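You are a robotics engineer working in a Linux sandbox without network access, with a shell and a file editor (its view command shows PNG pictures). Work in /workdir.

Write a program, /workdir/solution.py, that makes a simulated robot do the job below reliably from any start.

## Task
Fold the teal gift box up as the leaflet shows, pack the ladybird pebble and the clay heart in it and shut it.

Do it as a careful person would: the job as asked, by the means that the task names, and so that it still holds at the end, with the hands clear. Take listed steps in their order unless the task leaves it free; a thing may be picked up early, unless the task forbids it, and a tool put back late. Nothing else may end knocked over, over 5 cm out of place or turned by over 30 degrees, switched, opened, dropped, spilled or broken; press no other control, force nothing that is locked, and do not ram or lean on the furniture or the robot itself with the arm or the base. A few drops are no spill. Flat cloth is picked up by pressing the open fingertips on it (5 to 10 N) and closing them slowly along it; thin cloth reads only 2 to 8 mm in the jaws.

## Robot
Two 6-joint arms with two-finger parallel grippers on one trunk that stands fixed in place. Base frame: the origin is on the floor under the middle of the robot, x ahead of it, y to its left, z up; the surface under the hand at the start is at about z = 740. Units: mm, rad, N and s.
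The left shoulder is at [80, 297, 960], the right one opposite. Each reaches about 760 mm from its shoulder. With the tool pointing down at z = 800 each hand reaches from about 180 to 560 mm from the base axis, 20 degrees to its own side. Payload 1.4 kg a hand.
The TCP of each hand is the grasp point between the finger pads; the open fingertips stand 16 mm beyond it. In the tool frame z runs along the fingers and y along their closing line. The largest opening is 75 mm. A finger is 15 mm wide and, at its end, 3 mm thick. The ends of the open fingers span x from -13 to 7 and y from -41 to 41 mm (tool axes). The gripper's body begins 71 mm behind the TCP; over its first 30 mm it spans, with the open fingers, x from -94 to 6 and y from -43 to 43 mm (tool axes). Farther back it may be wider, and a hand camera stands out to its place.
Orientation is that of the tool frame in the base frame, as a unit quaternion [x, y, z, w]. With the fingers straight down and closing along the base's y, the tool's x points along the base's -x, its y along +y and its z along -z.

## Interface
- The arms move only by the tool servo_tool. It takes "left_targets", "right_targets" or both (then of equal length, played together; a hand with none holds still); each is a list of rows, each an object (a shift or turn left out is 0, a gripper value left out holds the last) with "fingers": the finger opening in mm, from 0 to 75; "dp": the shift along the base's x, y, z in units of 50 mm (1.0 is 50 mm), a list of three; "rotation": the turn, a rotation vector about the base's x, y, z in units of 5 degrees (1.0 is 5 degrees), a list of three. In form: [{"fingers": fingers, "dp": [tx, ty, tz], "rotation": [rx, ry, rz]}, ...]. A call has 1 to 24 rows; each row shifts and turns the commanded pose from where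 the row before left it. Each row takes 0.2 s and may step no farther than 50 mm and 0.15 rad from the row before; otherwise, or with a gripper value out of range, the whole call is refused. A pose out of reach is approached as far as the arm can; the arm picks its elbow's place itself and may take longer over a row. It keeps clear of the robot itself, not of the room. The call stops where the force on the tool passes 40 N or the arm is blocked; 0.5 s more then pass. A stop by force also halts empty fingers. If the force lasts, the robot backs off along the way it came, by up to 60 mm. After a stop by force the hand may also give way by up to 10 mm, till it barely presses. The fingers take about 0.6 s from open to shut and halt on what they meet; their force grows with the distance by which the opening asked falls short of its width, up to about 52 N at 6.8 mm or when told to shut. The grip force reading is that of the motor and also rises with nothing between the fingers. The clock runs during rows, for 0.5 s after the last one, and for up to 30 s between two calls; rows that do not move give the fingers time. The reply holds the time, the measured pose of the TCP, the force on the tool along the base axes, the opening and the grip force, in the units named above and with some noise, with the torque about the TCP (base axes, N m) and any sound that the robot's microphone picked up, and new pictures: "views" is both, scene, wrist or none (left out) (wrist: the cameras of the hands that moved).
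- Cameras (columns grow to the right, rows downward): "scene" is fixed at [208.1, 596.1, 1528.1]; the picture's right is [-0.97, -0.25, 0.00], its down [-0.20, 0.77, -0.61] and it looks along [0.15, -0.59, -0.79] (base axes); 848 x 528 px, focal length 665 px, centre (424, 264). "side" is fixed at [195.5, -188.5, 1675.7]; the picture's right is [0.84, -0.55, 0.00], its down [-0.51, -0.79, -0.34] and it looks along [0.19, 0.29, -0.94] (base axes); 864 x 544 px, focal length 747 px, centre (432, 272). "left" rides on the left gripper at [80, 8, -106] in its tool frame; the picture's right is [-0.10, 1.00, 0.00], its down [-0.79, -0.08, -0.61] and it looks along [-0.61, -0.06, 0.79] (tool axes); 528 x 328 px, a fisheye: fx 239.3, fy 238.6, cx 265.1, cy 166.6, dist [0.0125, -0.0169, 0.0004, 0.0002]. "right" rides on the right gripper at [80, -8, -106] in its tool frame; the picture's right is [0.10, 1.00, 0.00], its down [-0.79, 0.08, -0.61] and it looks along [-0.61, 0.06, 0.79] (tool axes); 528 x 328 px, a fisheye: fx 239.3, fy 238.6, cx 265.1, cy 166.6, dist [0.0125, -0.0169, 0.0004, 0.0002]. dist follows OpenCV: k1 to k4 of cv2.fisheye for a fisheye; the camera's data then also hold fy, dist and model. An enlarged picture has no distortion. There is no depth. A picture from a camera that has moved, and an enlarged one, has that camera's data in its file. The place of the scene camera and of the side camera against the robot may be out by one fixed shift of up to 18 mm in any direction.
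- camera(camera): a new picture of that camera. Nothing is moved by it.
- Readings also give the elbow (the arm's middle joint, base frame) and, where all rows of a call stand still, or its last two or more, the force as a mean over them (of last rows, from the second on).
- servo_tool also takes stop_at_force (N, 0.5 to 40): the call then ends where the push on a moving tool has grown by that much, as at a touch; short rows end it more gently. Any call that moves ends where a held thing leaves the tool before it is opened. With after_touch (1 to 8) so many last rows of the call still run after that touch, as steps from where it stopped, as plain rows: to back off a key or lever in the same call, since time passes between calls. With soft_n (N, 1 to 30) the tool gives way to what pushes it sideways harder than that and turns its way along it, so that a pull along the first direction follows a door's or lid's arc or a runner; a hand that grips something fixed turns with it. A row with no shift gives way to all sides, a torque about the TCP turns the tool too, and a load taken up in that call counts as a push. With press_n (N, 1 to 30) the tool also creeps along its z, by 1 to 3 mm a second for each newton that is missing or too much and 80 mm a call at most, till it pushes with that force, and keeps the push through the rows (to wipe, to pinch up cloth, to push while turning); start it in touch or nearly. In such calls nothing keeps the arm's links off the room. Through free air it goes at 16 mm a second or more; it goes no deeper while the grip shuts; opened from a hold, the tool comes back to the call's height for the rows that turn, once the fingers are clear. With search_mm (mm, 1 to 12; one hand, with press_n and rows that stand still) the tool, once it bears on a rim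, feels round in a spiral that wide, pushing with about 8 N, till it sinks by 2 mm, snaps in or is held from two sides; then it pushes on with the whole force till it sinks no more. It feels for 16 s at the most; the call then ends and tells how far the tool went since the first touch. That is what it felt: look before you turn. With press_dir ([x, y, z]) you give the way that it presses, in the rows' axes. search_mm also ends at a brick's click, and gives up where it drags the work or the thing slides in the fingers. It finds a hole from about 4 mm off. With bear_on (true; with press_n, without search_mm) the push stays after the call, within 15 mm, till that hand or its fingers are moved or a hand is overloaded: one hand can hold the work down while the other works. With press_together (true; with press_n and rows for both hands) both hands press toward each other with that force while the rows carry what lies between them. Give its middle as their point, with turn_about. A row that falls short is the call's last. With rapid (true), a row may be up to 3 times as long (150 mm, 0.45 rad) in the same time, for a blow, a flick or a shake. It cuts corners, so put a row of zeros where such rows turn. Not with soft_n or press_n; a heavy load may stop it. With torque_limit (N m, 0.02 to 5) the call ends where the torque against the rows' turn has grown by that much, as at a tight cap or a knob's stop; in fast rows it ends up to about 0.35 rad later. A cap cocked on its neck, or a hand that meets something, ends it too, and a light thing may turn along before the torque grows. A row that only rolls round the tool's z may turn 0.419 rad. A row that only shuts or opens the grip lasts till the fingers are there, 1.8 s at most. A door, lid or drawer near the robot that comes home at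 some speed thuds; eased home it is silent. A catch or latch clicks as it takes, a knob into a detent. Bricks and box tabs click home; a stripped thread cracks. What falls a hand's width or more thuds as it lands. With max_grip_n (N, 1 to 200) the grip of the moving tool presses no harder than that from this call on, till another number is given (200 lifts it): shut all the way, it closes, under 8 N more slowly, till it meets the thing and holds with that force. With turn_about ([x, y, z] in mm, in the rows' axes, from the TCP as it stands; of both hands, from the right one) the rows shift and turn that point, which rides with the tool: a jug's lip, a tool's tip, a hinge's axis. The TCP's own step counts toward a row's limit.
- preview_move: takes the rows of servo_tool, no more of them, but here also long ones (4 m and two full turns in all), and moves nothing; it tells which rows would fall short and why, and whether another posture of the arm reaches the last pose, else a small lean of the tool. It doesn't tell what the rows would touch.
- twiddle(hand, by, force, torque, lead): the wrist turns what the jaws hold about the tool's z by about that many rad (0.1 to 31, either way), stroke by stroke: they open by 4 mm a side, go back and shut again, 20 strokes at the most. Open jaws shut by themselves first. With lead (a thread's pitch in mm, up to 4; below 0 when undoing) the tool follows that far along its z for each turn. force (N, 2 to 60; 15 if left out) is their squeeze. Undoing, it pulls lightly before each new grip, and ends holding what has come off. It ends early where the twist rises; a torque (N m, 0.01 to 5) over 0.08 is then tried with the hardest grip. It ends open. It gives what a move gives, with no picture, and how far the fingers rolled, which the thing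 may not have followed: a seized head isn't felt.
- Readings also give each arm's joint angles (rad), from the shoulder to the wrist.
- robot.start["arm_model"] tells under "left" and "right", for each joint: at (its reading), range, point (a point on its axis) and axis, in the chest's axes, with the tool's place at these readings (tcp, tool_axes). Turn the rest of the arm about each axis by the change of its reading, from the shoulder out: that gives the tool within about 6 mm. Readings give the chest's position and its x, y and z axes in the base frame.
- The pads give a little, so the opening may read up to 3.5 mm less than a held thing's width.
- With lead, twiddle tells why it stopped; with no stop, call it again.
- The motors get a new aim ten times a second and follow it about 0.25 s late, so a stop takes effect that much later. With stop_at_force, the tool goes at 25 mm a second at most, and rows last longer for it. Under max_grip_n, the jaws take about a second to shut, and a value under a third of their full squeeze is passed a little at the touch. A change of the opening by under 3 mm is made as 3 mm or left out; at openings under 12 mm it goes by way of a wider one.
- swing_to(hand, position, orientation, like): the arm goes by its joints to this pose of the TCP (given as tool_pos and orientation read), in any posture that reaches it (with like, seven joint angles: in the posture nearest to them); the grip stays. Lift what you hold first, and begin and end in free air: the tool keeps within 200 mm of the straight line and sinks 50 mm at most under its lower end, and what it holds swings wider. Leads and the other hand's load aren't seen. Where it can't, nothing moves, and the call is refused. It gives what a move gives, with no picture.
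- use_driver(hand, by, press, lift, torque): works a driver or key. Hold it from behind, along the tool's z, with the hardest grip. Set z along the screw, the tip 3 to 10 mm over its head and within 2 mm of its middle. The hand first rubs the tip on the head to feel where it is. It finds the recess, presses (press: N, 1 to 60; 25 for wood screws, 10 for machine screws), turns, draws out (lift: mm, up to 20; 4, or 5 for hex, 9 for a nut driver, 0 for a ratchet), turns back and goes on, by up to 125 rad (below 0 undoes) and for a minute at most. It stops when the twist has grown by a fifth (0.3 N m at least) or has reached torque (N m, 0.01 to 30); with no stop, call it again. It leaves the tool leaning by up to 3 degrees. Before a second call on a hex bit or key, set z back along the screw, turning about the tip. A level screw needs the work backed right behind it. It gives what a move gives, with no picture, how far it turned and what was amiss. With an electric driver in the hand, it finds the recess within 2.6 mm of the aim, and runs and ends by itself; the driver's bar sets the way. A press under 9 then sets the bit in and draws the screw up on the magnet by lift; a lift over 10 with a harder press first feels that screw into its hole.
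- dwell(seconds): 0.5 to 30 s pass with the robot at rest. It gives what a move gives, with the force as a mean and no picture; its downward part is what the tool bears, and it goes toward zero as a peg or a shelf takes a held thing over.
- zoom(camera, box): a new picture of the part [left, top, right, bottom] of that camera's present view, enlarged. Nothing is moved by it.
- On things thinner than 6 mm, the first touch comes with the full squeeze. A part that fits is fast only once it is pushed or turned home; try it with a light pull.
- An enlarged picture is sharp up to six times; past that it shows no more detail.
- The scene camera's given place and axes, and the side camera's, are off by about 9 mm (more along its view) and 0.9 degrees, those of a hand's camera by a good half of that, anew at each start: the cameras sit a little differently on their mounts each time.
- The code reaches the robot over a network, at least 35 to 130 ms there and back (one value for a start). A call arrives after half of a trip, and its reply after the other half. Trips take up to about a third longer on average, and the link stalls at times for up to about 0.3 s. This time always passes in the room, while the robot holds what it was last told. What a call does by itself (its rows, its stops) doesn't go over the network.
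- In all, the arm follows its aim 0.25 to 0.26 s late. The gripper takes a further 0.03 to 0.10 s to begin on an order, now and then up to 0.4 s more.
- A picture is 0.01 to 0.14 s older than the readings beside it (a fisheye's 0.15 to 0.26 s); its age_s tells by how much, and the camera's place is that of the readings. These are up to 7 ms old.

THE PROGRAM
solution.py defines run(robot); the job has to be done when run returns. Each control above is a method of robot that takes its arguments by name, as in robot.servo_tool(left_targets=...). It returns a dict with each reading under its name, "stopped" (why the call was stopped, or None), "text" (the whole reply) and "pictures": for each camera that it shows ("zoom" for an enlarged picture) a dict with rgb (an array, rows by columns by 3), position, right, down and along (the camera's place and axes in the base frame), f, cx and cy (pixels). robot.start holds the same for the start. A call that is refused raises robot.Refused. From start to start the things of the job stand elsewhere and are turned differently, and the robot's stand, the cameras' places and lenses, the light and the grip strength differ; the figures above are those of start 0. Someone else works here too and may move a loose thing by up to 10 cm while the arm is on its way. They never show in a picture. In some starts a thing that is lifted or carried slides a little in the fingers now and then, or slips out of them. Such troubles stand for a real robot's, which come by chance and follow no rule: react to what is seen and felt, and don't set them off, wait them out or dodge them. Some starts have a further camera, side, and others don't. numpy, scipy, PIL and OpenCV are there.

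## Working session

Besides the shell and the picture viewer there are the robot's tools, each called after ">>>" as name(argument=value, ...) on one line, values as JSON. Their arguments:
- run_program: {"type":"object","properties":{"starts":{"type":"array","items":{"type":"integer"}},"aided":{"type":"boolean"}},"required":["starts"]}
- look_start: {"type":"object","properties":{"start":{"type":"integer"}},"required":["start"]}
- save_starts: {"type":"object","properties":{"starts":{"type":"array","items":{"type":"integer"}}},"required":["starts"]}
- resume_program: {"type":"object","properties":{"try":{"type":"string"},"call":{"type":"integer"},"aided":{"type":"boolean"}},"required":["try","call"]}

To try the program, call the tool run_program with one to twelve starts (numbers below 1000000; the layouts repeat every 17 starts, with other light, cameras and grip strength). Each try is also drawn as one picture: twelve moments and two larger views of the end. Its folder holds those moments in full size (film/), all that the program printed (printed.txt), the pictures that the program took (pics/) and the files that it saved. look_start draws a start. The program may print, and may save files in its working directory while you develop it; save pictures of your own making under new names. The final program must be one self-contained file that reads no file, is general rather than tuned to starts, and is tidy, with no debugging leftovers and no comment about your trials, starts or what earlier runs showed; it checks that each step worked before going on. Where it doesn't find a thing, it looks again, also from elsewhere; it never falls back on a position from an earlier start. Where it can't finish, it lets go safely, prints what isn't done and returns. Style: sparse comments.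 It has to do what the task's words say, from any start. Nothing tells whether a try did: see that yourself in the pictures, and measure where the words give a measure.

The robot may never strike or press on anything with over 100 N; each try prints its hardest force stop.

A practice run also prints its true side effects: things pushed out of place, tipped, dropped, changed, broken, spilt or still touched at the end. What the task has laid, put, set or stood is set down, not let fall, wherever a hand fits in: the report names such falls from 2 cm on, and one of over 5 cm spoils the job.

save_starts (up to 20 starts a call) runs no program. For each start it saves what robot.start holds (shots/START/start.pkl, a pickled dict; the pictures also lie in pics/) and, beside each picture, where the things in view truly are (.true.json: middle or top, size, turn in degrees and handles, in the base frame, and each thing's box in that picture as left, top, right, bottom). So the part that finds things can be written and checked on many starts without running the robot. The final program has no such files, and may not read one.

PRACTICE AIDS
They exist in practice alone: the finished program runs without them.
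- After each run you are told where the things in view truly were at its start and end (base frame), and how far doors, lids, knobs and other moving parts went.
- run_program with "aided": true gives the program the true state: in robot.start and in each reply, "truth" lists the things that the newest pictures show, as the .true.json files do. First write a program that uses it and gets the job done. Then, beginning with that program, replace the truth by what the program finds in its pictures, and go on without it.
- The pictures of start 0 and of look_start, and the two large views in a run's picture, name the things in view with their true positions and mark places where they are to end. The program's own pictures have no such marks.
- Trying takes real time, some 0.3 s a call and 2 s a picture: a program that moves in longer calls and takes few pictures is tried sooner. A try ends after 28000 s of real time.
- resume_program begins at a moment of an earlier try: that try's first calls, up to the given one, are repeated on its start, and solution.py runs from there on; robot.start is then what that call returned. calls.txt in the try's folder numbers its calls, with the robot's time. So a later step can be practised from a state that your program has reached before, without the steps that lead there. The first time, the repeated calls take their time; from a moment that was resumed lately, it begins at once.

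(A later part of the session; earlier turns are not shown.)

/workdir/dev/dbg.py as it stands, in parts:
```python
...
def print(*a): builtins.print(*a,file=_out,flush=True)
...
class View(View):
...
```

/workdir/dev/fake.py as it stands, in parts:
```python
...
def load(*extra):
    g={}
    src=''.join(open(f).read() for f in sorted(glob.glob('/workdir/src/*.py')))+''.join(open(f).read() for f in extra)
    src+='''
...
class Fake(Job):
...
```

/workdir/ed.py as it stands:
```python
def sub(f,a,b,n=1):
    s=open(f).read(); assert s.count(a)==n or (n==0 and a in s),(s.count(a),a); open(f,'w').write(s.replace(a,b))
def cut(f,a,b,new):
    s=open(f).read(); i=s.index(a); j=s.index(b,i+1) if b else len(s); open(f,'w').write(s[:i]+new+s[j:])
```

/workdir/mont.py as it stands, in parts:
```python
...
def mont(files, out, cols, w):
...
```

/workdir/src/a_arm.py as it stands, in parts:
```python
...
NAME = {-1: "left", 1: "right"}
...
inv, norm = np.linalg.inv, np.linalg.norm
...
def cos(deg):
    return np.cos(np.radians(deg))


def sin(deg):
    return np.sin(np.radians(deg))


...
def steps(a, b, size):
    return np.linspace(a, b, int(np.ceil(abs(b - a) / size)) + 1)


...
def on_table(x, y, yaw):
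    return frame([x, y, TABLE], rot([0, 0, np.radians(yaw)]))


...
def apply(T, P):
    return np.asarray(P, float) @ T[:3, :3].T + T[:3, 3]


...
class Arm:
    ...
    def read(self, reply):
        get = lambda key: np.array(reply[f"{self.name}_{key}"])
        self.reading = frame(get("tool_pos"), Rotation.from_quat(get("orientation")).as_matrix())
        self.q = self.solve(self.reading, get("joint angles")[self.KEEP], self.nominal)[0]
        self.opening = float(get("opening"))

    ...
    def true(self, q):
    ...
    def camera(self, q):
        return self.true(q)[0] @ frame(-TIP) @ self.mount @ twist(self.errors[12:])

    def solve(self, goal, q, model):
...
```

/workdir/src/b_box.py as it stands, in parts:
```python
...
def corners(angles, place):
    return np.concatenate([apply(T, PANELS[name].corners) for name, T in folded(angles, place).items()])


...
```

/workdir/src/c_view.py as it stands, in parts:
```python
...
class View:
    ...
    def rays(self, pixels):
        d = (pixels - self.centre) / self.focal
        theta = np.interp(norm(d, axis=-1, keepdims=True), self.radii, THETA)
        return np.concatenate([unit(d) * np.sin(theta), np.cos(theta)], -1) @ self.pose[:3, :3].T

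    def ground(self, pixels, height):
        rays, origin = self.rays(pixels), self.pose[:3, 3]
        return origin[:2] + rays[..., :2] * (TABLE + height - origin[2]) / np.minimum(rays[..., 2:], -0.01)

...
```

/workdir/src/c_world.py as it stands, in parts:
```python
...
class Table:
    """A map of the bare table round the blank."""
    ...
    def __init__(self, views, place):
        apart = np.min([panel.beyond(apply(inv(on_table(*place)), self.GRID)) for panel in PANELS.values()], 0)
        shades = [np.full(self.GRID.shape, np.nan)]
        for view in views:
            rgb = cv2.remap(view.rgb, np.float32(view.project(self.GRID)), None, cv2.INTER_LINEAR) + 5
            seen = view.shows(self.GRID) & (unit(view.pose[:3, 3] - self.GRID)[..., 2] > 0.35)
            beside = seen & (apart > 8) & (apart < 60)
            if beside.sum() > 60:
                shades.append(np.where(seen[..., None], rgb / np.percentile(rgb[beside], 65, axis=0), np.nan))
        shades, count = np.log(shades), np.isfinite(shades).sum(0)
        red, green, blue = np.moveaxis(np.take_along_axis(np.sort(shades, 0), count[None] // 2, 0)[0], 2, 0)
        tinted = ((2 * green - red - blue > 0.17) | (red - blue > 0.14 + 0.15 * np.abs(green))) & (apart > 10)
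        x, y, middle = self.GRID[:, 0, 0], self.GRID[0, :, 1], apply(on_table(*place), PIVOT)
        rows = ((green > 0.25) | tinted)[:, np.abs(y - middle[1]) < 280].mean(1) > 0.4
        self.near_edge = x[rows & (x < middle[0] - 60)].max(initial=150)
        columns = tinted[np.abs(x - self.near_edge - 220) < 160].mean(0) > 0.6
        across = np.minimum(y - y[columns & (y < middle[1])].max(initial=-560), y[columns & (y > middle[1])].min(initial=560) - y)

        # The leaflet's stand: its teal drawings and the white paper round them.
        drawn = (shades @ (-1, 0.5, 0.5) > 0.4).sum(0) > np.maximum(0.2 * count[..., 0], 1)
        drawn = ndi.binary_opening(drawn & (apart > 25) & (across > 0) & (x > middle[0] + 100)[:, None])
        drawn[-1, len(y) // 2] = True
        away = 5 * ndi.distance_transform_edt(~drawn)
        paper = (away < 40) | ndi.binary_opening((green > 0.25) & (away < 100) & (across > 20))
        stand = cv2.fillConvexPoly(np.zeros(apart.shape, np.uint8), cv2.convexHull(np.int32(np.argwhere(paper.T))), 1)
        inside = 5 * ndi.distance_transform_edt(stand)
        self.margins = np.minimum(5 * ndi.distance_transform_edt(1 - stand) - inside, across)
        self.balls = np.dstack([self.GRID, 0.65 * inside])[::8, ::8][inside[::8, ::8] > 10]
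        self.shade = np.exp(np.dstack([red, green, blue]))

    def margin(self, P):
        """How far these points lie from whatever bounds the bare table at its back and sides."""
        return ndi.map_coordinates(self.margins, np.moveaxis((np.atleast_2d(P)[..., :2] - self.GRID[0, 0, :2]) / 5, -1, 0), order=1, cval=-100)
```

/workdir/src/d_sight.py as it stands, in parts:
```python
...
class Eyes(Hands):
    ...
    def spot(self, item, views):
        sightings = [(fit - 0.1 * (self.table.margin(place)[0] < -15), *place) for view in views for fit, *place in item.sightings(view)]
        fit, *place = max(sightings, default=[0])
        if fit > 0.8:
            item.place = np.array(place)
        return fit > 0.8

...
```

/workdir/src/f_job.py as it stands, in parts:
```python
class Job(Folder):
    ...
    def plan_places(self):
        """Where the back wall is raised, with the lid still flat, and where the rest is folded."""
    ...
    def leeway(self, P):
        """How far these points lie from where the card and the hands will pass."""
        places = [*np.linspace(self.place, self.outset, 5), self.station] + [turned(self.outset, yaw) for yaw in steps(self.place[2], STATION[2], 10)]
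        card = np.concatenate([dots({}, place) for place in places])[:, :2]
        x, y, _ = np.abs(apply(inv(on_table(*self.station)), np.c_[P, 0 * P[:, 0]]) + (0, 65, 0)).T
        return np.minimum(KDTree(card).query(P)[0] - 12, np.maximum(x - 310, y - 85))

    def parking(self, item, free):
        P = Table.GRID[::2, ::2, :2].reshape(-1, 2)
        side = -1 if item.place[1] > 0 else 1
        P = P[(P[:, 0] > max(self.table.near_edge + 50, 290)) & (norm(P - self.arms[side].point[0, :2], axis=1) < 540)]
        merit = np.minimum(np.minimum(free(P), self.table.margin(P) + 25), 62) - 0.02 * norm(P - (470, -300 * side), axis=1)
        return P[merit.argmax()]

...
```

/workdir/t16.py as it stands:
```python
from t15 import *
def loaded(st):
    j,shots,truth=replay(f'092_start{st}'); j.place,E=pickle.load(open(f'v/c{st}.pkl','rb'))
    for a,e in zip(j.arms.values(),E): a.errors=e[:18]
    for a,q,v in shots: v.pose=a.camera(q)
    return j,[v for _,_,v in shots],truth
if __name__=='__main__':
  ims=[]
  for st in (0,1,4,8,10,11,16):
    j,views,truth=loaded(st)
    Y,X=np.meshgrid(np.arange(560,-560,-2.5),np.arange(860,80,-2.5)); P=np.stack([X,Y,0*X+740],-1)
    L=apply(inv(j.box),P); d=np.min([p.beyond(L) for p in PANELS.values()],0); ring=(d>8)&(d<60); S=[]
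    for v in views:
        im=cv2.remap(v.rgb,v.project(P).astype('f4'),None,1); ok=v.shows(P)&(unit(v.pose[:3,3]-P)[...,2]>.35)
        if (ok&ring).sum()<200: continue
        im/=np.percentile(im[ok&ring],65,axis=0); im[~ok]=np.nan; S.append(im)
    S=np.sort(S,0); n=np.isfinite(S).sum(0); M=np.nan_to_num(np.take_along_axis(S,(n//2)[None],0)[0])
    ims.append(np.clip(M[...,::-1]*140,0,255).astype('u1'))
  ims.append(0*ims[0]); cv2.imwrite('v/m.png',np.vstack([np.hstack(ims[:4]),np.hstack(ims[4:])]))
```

```bash
cd /workdir && cat > t19.py <<'E'
import sys,pickle; sys.path.insert(0,'dev')
from fake import *
globals().update(load())
L=pickle.load(open('runs/099_start8/log.pkl','rb'))
for e in L:
    if 88<=e['n']<=96 and 'left_tool_pos' in e['r']:
        r=e['r']; print(e['n'],r['time'],r['left_tool_pos'],np.degrees(r['left_joint angles']).round(),r['left_elbow'],r['left_wrist_force'],r['right_tool_pos'])
for t in pickle.load(open('shots/8/start.pkl','rb')).get('truth',[]): print(t)
for t in L[93]['r'].get('truth',[]): 
    if 'teal' not in t['name']: print(t)
E
python3 t19.py | cut -c1-250; ls runs/099_start8/film; cat mont.py; ls shots/8/pics
```

```text
88 127.0 [434.7, 142.5, 802.7] [18. 44.  0. 85. 50. 89. 47.] [252.9, 237.9, 1150.0] [5.8, -1.4, -1.0] [392.0, -243.5, 903.0]
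89 128.5 [436.2, 141.4, 764.8] [18. 48.  0. 88. 43. 89. 48.] [265.1, 233.9, 1138.0] [-0.7, -0.5, 1.1] [392.0, -243.6, 903.0]
90 131.9 [433.6, 141.9, 761.3] [18. 48.  0. 88. 43. 89. 48.] [265.8, 233.9, 1137.0] [-3.3, 0.5, 1.0] [392.0, -243.5, 903.0]
91 133.3 [434.6, 142.5, 799.6] [18. 44.  0. 85. 50. 89. 48.] [255.3, 237.9, 1149.1] [-1.6, -1.9, -3.8] [392.0, -243.6, 903.0]
92 137.3 [551.0, 210.4, 813.5] [ 14.  65.   0.  43.  68.  90. -46.] [311.9, 237.9, 1072.0] [7.8, -1.9, 1.5] [392.0, -243.6, 903.0]
93 139.1 [544.1, 209.2, 762.7] [ 14.  69.   0.  47.  62.  88. -46.] [317.9, 237.3, 1057.1] [2.3, -1.3, 0.5] [392.1, -243.6, 903.0]
95 141.4 [540.4, 210.9, 798.9] [ 14.  67.   0.  43.  69.  89. -46.] [315.0, 238.1, 1064.9] [12.1, -3.5, -1.2] [392.1, -243.6, 903.0]
96 144.5 [522.3, 217.5, 882.6] [ 9. 41.  0. 70. 53. 88.  9.] [253.0, 270.1, 1157.8] [-0.3, -0.1, -0.9] [392.1, -243.6, 903.0]
{'name': 'ladybird pebble', 'centre': [544.0, 207.0, 753.0], 'size': [48.0, 38.0, 22.0], 'yaw': 127.0, 'tilt': 1, 'foot_top_z': [741.0, 764.0]}
{'name': 'clay heart', 'centre': [444.0, -338.0, 748.0], 'size': [48.0, 40.0, 17.0], 'yaw': 18.0, 'tilt': 0, 'foot_top_z': [740.0, 757.0]}
00_0s.png
01_38s.png
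02_60s.png
03_97s.png
04_132s.png
05_186s.png
06_237s.png
07_339s.png
08_425s.png
09_588s.png
10_690s.png
11_787s.png
import sys, cv2, numpy as np
def mont(files, out, cols, w):
    ims=[]
    for f in files:
        im=cv2.imread(f) if isinstance(f,str) else f
        h=int(im.shape[0]*w/im.shape[1]); im=cv2.resize(im,(w,h),interpolation=cv2.INTER_AREA if w<im.shape[1] else cv2.INTER_CUBIC)
        if isinstance(f,str): cv2.putText(im,'/'.join(f.split('/')[-3:]),(3,12),0,0.4,(0,0,255),1)
        ims.append(im)
    H=max(i.shape[0] for i in ims)
    rows=(len(ims)+cols-1)//cols
    M=np.zeros((rows*H,cols*w,3),np.uint8)
    for k,im in enumerate(ims): M[k//cols*H:k//cols*H+im.shape[0],k%cols*w:k%cols*w+w]=im
    cv2.imwrite(out,M)
if __name__=='__main__':
    mont(sys.argv[4:],sys.argv[1],int(sys.argv[2]),int(sys.argv[3]))
000_left.json
000_left.png
000_left.true.json
000_right.json
000_right.png
000_right.true.json
000_scene.json
000_scene.png
000_scene.true.json
000_side.json
000_side.png
000_side.true.json
```

```bash
cd /workdir && rm -f v/m.png; ls runs/099_start8/p09* runs/099_start8/p08*; python3 mont.py v/m.png 2 700 runs/099_start8/film/04_132s.png runs/099_start8/p094_carry.jpg
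```

```text
runs/099_start8/p082_cal.jpg
runs/099_start8/p094_carry.jpg
```

View /workdir/v/m.png

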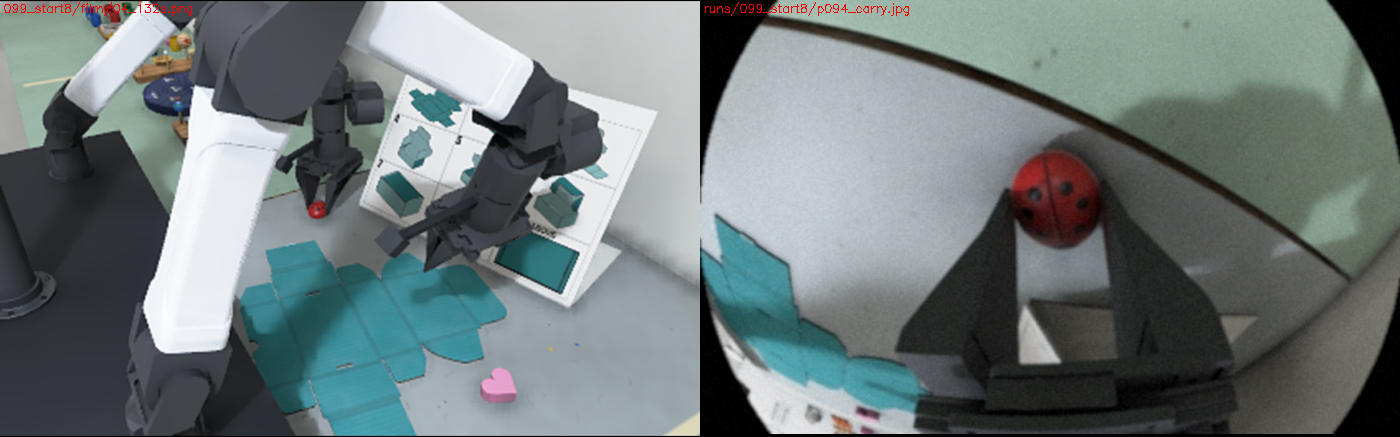

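```bash
cd /workdir && cat > t19.py <<'E'
import sys,pickle,json,glob,zlib,base64; sys.path.insert(0,'dev')
from fake import *
globals().update(load())
for st in range(17):
    seen={}
    for f in glob.glob(f'shots/{st}/pics/*.true.json'):
        d=json.load(open(f)); d=d if isinstance(d,list) else d.get('things',d)
        for t in d:
            if 'teal' not in t['name'] or t['name']=='teal gift box': seen[t['name']]={k:v for k,v in t.items() if k in('centre','top','size','yaw')}
    print(st,{k[:8]:(v.get('centre',v.get('top'))[:2],v.get('yaw')) if 'lea' not in k else v for k,v in seen.items()})
E
python3 t19.py | cut -c1-260
```

```text
0 {'teal gif': ([275.0, 98.0], -55.0), 'ladybird': ([363.0, 325.0], -64.0), 'clay hea': ([402.0, -165.0], -148.0)}
1 {'teal gif': ([481.0, 57.0], -110.0), 'ladybird': ([652.0, 219.0], -163.0), 'clay hea': ([507.0, -321.0], -128.0)}
2 {'teal gif': ([276.0, 8.0], -94.0), 'ladybird': ([392.0, 143.0], 69.0), 'clay hea': ([447.0, -345.0], -122.0), 'mercury ': ([323.0, 613.0], -170.0), 'neptune ': ([473.0, 613.0], -170.0), 'painting': ([398.0, 645.0], -90.0)}
3 {'teal gif': ([336.0, 133.0], -106.0), 'ladybird': ([291.0, 343.0], -168.0), 'clay hea': ([401.0, -106.0], -32.0), 'white on': ([322.0, -393.0], 93.0), 'black on': ([318.0, -474.0], -88.0), 'orange t': ([399.0, -425.0], 89.0), 'pink two': ([473.0, -463.0], 8
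4 {'teal gif': ([445.0, -62.0], 13.0), 'ladybird': ([404.0, 245.0], 39.0), 'clay hea': ([579.0, -266.0], -120.0), 'white on': ([372.0, -493.0], 93.0), 'black on': ([368.0, -574.0], -88.0), 'orange t': ([449.0, -525.0], 89.0)}
5 {'teal gif': ([431.0, 48.0], -114.0), 'ladybird': ([420.0, 364.0], -28.0), 'clay hea': ([578.0, -200.0], -131.0), 'black on': ([418.0, -474.0], -88.0), 'white on': ([422.0, -393.0], 93.0), 'orange t': ([499.0, -425.0], 89.0), 'pink two': ([574.0, -385.0], -8
6 {'teal gif': ([442.0, -62.0], -59.0), 'ladybird': ([575.0, 180.0], 153.0), 'clay hea': ([496.0, -356.0], 162.0), 'white on': ([372.0, -543.0], 93.0), 'mercury ': ([423.0, 613.0], -170.0), 'black on': ([368.0, -624.0], -88.0), 'orange t': ([449.0, -575.0], 89
7 {'teal gif': ([364.0, -8.0], -98.0), 'ladybird': ([286.0, 249.0], -126.0), 'clay hea': ([290.0, -398.0], -104.0)}
8 {'teal gif': ([309.0, -129.0], -100.0), 'ladybird': ([437.0, 144.0], -143.0), 'clay hea': ([444.0, -338.0], 18.0), 'mercury ': ([323.0, 563.0], -170.0), 'neptune ': ([473.0, 563.0], -170.0)}
9 {'teal gif': ([432.0, 18.0], 142.0), 'ladybird': ([470.0, 266.0], 176.0), 'clay hea': ([474.0, -302.0], -17.0)}
10 {'teal gif': ([509.0, -59.0], 89.0), 'ladybird': ([409.0, 195.0], -150.0), 'clay hea': ([355.0, -268.0], -180.0)}
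11 {'teal gif': ([487.0, 58.0], -80.0), 'ladybird': ([484.0, 374.0], 109.0), 'clay hea': ([560.0, -196.0], -106.0), 'black on': ([468.0, -474.0], -88.0), 'white on': ([472.0, -393.0], 93.0), 'orange t': ([549.0, -425.0], 89.0), 'pink two': ([624.0, -385.0], -8
12 {'teal gif': ([323.0, -4.0], -64.0), 'ladybird': ([442.0, 220.0], 170.0), 'clay hea': ([434.0, -254.0], -10.0), 'mercury ': ([373.0, 713.0], -170.0), 'neptune ': ([523.0, 713.0], -170.0), 'painting': ([448.0, 745.0], -90.0)}
13 {'teal gif': ([411.0, -40.0], 98.0), 'ladybird': ([541.0, 274.0], 123.0), 'clay hea': ([537.0, -362.0], -79.0), 'mercury ': ([423.0, 663.0], -170.0), 'neptune ': ([573.0, 663.0], -170.0), 'painting': ([498.0, 695.0], -90.0)}
14 {'teal gif': ([399.0, 114.0], -90.0), 'ladybird': ([596.0, 260.0], -159.0), 'clay hea': ([479.0, -266.0], 64.0), 'mercury ': ([423.0, 663.0], -170.0)}
15 {'teal gif': ([329.0, -65.0], -66.0), 'ladybird': ([378.0, 255.0], -70.0), 'clay hea': ([424.0, -325.0], -148.0)}
16 {'teal gif': ([510.0, 73.0], 116.0), 'ladybird': ([507.0, 266.0], 7.0), 'clay hea': ([466.0, -190.0], -73.0), 'white on': ([422.0, -493.0], 93.0), 'mercury ': ([473.0, 663.0], -170.0), 'black on': ([418.0, -574.0], -88.0), 'orange t': ([499.0, -525.0], 89.0
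```

```bash
cd /workdir && cat > t24.py <<'E'
# t24.py RUN_startK... : table maps
import sys,pickle,json,glob,zlib,base64; sys.path.insert(0,'dev')
from fake import *
globals().update(load())
from mont import mont
def state(f):
    g={}; exec(open(f).read(),g); return pickle.loads(zlib.decompress(base64.b64decode(g['STATE'])))
if __name__=='__main__':
  ims=[]
  for r in sys.argv[1:]:
    st=state(f'runs/{r}/mark_parked.txt'); t=st['table']
    im=np.clip(np.nan_to_num(t['shade'])[::-1,::-1,::-1]*140,0,255).astype('u1'); im=cv2.resize(im,None,fx=2.5,fy=2.5)
    px=lambda p:(int((600-p[1])/2),int((900-p[0])/2))
    m=cv2.resize(t['margins'][::-1,::-1],None,fx=2.5,fy=2.5)
    cv2.drawContours(im,cv2.findContours(np.uint8(m>0),1,1)[0],-1,(0,0,255),1)
    for p in st['items'].values(): cv2.circle(im,px(p),10,(255,0,0),2)
    for p in corners({'back':90},st['job']['station']): cv2.circle(im,px(p),1,(0,255,255),-1)
    cv2.putText(im,r,(5,380),0,.6,(0,0,255),1); ims.append(im)
  mont(ims,'v/m.png',3,600)
E
rm -f v/m.png; python3 t24.py 099_start8 099_start4 099_start1 099_start11 099_start7
```

```text
(no output)
```

View /workdir/v/m.png

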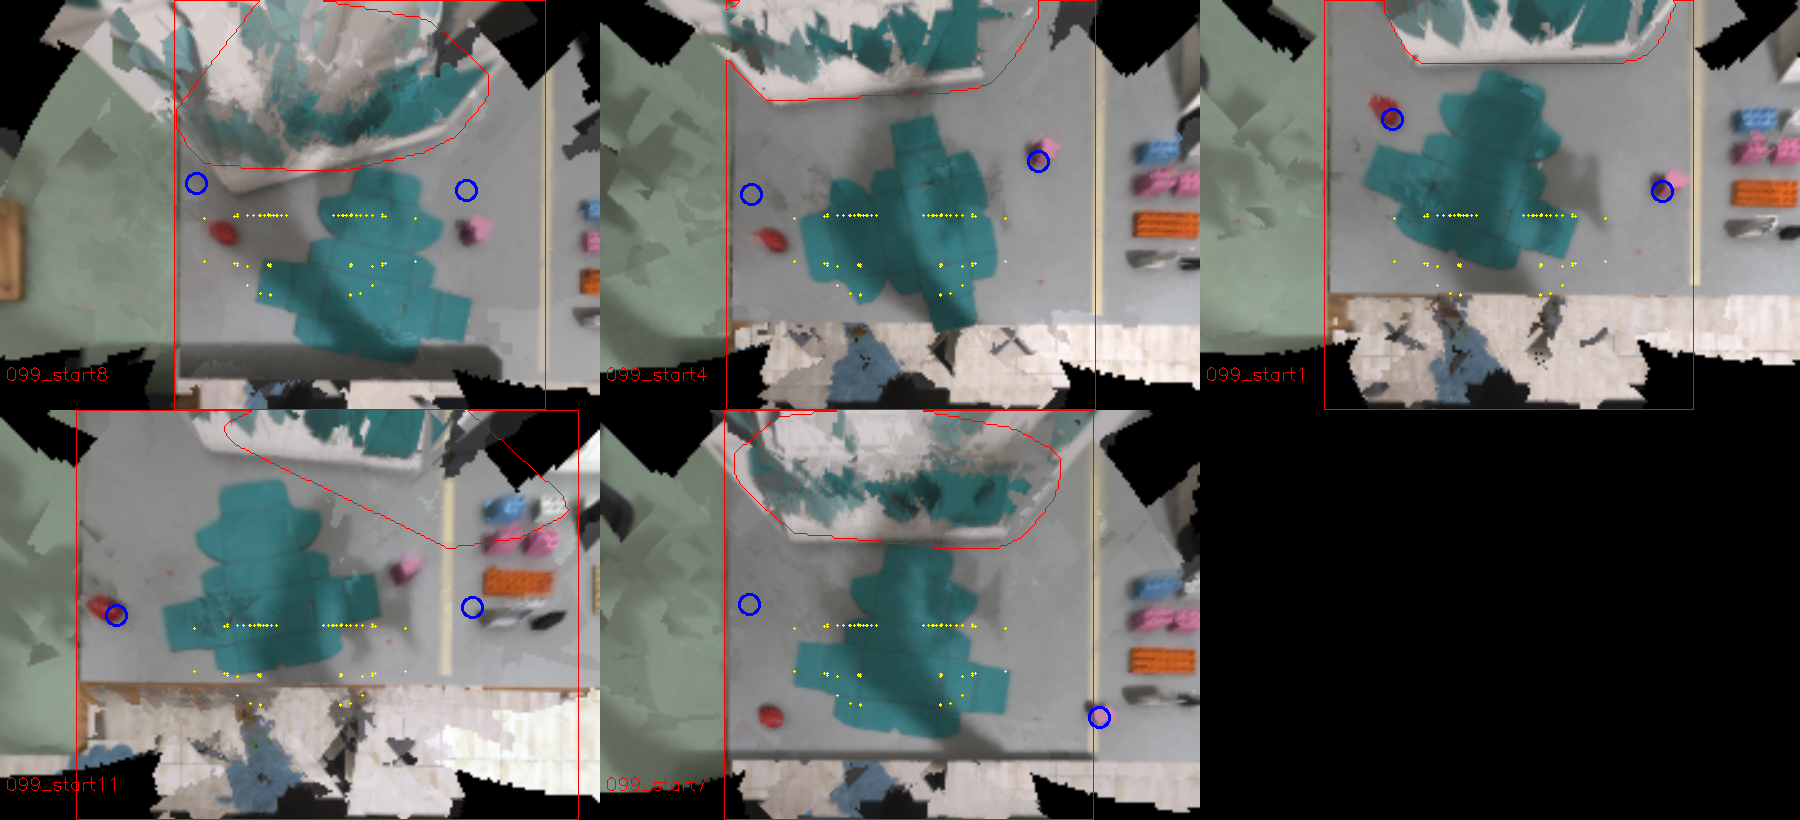

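```bash
cd /workdir && ls runs/09*/cal*.pkl runs/10*/cal*.pkl 2>/dev/null | cut -d/ -f2 | tr '\n' ' '; echo; ls runs/*/mark_survey.txt | cut -d/ -f2 | tr '\n' ' '; cat t15.py | head -20; ls v/*.pkl
```

```text
092_start0 092_start1 092_start10 092_start11 092_start16 092_start4 092_start8 093_start1 093_start4 093_start7 095_start0 095_start1 095_start2 095_start4 095_start9 098_start0 098_start11 098_start4 098_start7 098_start9 099_start1 099_start11 099_start4 099_start7 099_start8 
093_start1 093_start4 093_start7 095_start0 095_start1 095_start2 095_start4 095_start9 098_start0 098_start11 098_start4 098_start7 098_start9 099_start1 099_start11 099_start4 099_start7 099_start8 import sys,time; sys.path.insert(0,'dev')
from fake import load
globals().update(load())
def replay(run):
    start,scene,D=pickle.load(open(f'runs/{run}/cal.pkl','rb')); FR.start=start; j=Fake(FR); shots=[]
    j.show=lambda *a:a[0]=="cal" and print(*[np.round(x,2) if not isinstance(x,str) else x for x in a])
    for i in (0,13):
      for k in [*range(2,13),1,0]:
        d=D[i+k]; a=j.arms[d['side']]
        for b in j.arms.values(): b.read(d['last'])
        a.lead=d['lead']; FR.camera=lambda camera:{'pictures':{camera:d['pic']}}
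        shots.append((a,a.links,j.view(d['side'])))
    return j,shots,D[-1]['truth']
def overlay(v,frames,k=1):
    im=v.rgb[...,::-1].astype('u1').copy(); im[v.clear<500]//=2; im[v.clear<500,2]+=40; im=cv2.resize(im,None,fx=k,fy=k)
    P,o,px,n=v.edges(frames); off=v.border(px,n,3)
    for p,f in zip(px,off): cv2.circle(im,tuple(np.round(((p+.5)*k-.5)*8).astype(int).tolist()),8,(0,255,255) if abs(f)<1.5 else (0,0,255),-1,16,3)
    return im
if __name__=='__main__':
  for st in sys.argv[1:]:
v/D.pkl
v/c0.pkl
v/c1.pkl
v/c10.pkl
v/c11.pkl
v/c16.pkl
v/c4.pkl
v/c8.pkl
v/fing.pkl
v/fit15.pkl
v/fit7.pkl
```

```bash
cd /workdir && cat > t25.py <<'E'
import glob,zlib,base64,os
from t16 import *
from mont import mont
def state(f):
    g={}; exec(open(f).read(),g); return pickle.loads(zlib.decompress(base64.b64decode(g['STATE'])))
def survey(st):
    fs=sorted(glob.glob(f'runs/*_start{st}/mark_survey.txt'))
    if not fs:
        j,views,_=loaded(st); return j,views
    d=os.path.dirname(fs[-1]); S=state(fs[-1]); FR.start=dict(pickle.load(open('shots/7/start.pkl','rb')),**S['start']); j=Fake(FR); j.place=S['job']['place']
    for h in NAME: vars(j.arms[h]).update(S['arms'][h]); j.items[h].place=S['items'][h]
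    raw,qs=pickle.load(open(sorted(glob.glob(d+'/cal*.pkl'))[0],'rb')); views=[]
    for (p,pose,balls),(name,q) in zip(raw,qs):
        v=View(dict(p,rgb=cv2.imdecode(p['rgb'],1)[...,::-1]),pose,balls); v.pose=j.arms[-1 if name=='left' else 1].camera(q); views.append(v)
    return j,views
if __name__=='__main__':
    import matplotlib
E
cat > t19.py <<'E'
from t25 import *
j,views=survey(8)
ims=[cv2.resize(views[k].rgb[...,::-1].astype('u1'),None,fx=1,fy=1) for k in (5,6,9,10,11,12,18,19,22,23,24,25)]
mont(ims,'v/m.png',4,480)
E
rm -f v/m.png; python3 t19.py
```

```text
(no output)
```

View /workdir/v/m.png

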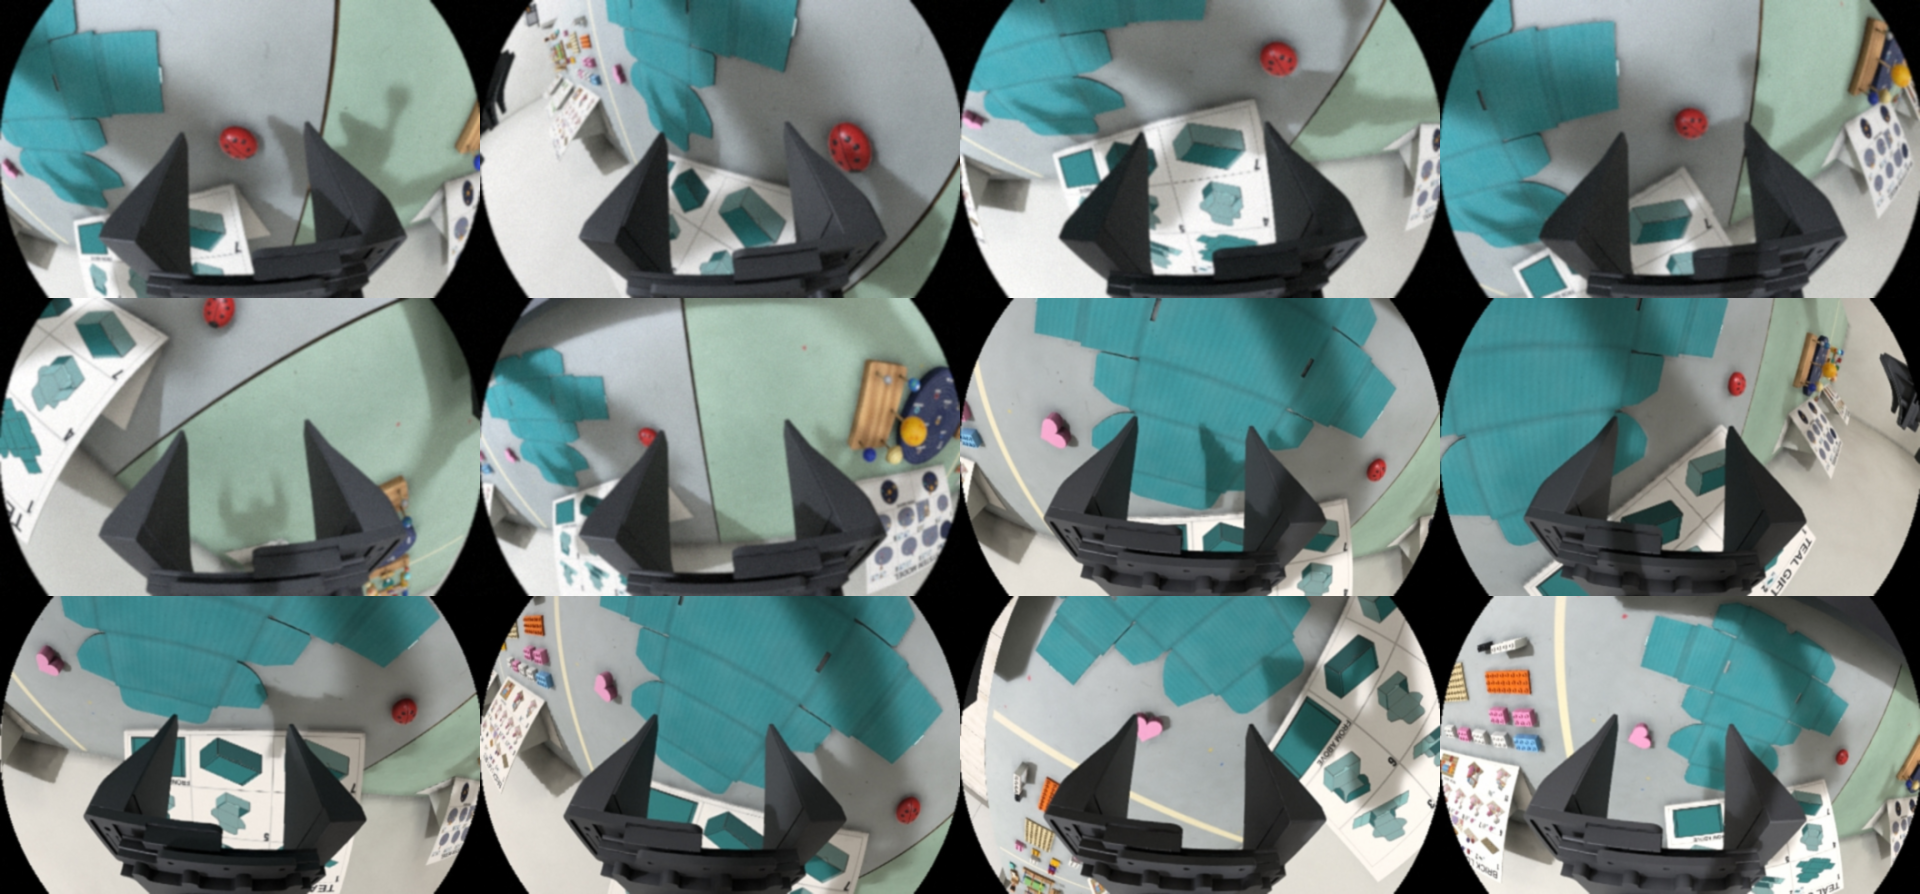

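```bash
cd /workdir && cat > t19.py <<'E'
from t25 import *
j,views=survey(8)
def tri(*obs):
    A=np.zeros((3,3)); b=np.zeros(3)
    for k,u,v in obs:
        r=views[k].rays(np.array([[u*1.1,v*1.1]]))[0]; M=np.eye(3)-np.outer(r,r); A+=M; b+=M@views[k].pose[:3,3]
    return np.linalg.solve(A,b)
BL=tri((9,295,101),(11,168,40),(5,239,185),(10,244,166)); TL=tri((11,27,240),(19,372,237)); BR=tri((9,93,152),(22,124,135)); back=tri((11,131,131),(5,269,236),(10,291,240))
print(BL,TL,BR,back,norm(BL-BR),norm(TL-BL))
print('wall',views[12].ground(np.array([[240*1.1,242*1.1],[300*1.1,243*1.1]]),0),views[11].ground(np.array([[117*1.1,177*1.1]]),0))
E
python3 t19.py
```

```text
[504.2 130.1 746.5] [646.1 167.4 998.4] [ 634.6 -285.7  739.1] [589.8 172.  820.7] 435.7798231270985 291.51230498862054
wall [[827.2 240. ]
 [870.4 434.5]] [[822.5 241.2]]
```

```bash
cd /workdir && cat > t19.py <<'E'
from t25 import *
D={}
for st in (0,1,2,4,7,8,9,10,11,16):
    j,views=survey(st); t=Table(views,j.place); D[st]=(np.log(t.shade),t.near_edge,j.place)
pickle.dump(D,open('v/shade.pkl','wb'))
ims=[]
for st,(S,e,place) in D.items():
    x=Table.GRID[:,0,0]; B=S[np.abs(x-e-220)<160]; im=np.full((240,480,3),255,'u1')
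    for f,c in (((1,0,-1),(0,0,255)),((-1,2,-1),(0,160,0)),((0,1,0),(0,0,0))):
        p=np.nan_to_num(np.nanmedian(B@f,0))[::-1]; cv2.polylines(im,[np.int32(np.c_[2*np.arange(240),160-300*p])],0,c,1)
    cv2.line(im,(0,130),(480,130),(200,200,200)); cv2.putText(im,str(st),(5,20),0,.6,(0,0,0)); ims.append(im)
mont(ims,'v/m.png',4,400)
E
rm -f v/m.png; python3 t19.py 2>&1 | grep -v -i warn
```

```text
(no output)
```

View /workdir/v/m.png

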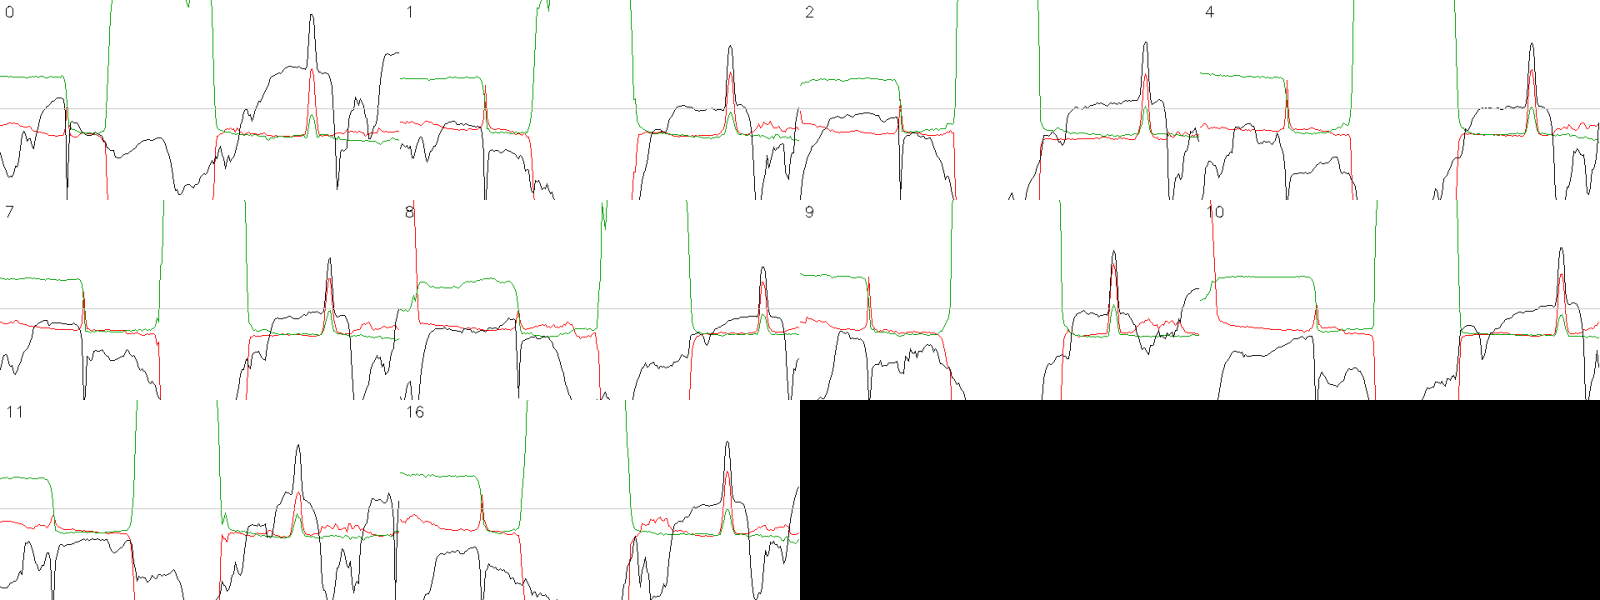

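```bash
cd /workdir && python3 - <<'E'
from ed import *
cut('src/c_world.py','        columns = tinted[np.abs','    def margin','''        tints = (np.maximum(red - blue, 0.7 * (2 * green - red - blue)) > 0.08) & (apart > 10)
        columns = tints[np.abs(x - self.near_edge - 220) < 160].mean(0) > 0.6
        across = np.minimum(y - y[columns & (y < middle[1])].max(initial=-560), y[columns & (y > middle[1])].min(initial=560) - y)

        drawn = ((shades @ (-1, 0.5, 0.5) > 0.4).sum(0) > 0.2 * count[..., 0]) & (apart > 25)
        stand = self.leaflet(np.nan_to_num(red).clip(0, 0.25), ndi.uniform_filter(1.0 * drawn, 9), middle[0] + 100)
        behind, along, _ = np.moveaxis(apply(inv(stand), self.GRID), 2, 0)
        self.margins = np.minimum(np.maximum(-behind, np.minimum(np.abs(along) - 220, 40 - behind)), across)
        self.balls = np.array([(*apply(stand, (s * sin(30) + 26, t, s * cos(30) - 15)), 38) for s, t in product(steps(20, 285, 45), steps(-215, 215, 45))])
        self.shade = np.exp(np.dstack([red, green, blue]))

    def lookup(self, image, P, outside=0):
        return ndi.map_coordinates(image, np.moveaxis((np.atleast_2d(P)[..., :2] - self.GRID[0, 0, :2]) / 5, -1, 0), order=1, cval=outside)

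    def leaflet(self, white, drawn, nearest):
        """The pose of the leaflet's foot: a straight white border with teal drawings behind it."""
        feet = np.array([on_table(*place) for place in product(steps(nearest, 880, 6), range(-250, 251, 10), range(-30, 31, 3))])

        def mean(image, behind, along=steps(-210, 210, 20)):
            return self.lookup(image, feet[:, None, :, 3] + behind * feet[:, None, :, 0] + np.c_[along] * feet[:, None, :, 1]).mean(1)

        border = mean(white, 8) - mean(white, -8) - 0.1 * mean(white, 4, [-250, -235, 235, 250])
        scores = border * np.minimum(mean(drawn, 60) + 0.1, 0.4)
        return feet[scores.argmax()] if scores.max() > 0.01 else on_table(900, 0, 0)

''')
cut('src/c_world.py','        return ndi.map_coordinates(self.margins',None,'        return self.lookup(self.margins, P, -100)\n')
E
cat > t26.py <<'E'
from t25 import *
ims=[]
for st in map(int,sys.argv[1:]):
    j,views=survey(st); t0=time.time(); t=j.table=Table(views,j.place); t1=time.time()-t0; j.plan_places()
    im=np.clip(np.nan_to_num(t.shade)[::-1,::-1,::-1]*140,0,255).astype('u1'); im=cv2.resize(im,None,fx=2.5,fy=2.5)
    px=lambda p:(int((600-p[1])/2),int((900-p[0])/2))
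    m=cv2.resize(t.margins[::-1,::-1],None,fx=2.5,fy=2.5)
    cv2.drawContours(im,cv2.findContours(np.uint8(m>0),1,1)[0],-1,(0,0,255),1)
    for it in j.items.values():
        j.spot(it,views)
        if j.leeway(it.place[None,:2])[0]<=40: cv2.circle(im,px(j.parking(it,j.leeway)),10,(255,0,0),2)
    for p in corners({'back':90},j.station): cv2.circle(im,px(p),1,(0,255,255),-1)
    for p in corners({},j.outset): cv2.circle(im,px(p),1,(255,0,255),-1)
    for p in t.balls[:11]: cv2.circle(im,px(p),2,(255,0,0),-1)
    cv2.putText(im,f'{st} {t1:.1f}s',(5,380),0,.6,(0,0,255),2); ims.append(im)
mont(ims,'v/m.png',4,450)
E
rm -f v/m.png; python3 t26.py 0 1 2 4 7 8 9 10 11 16
```

```text
(no output)
```

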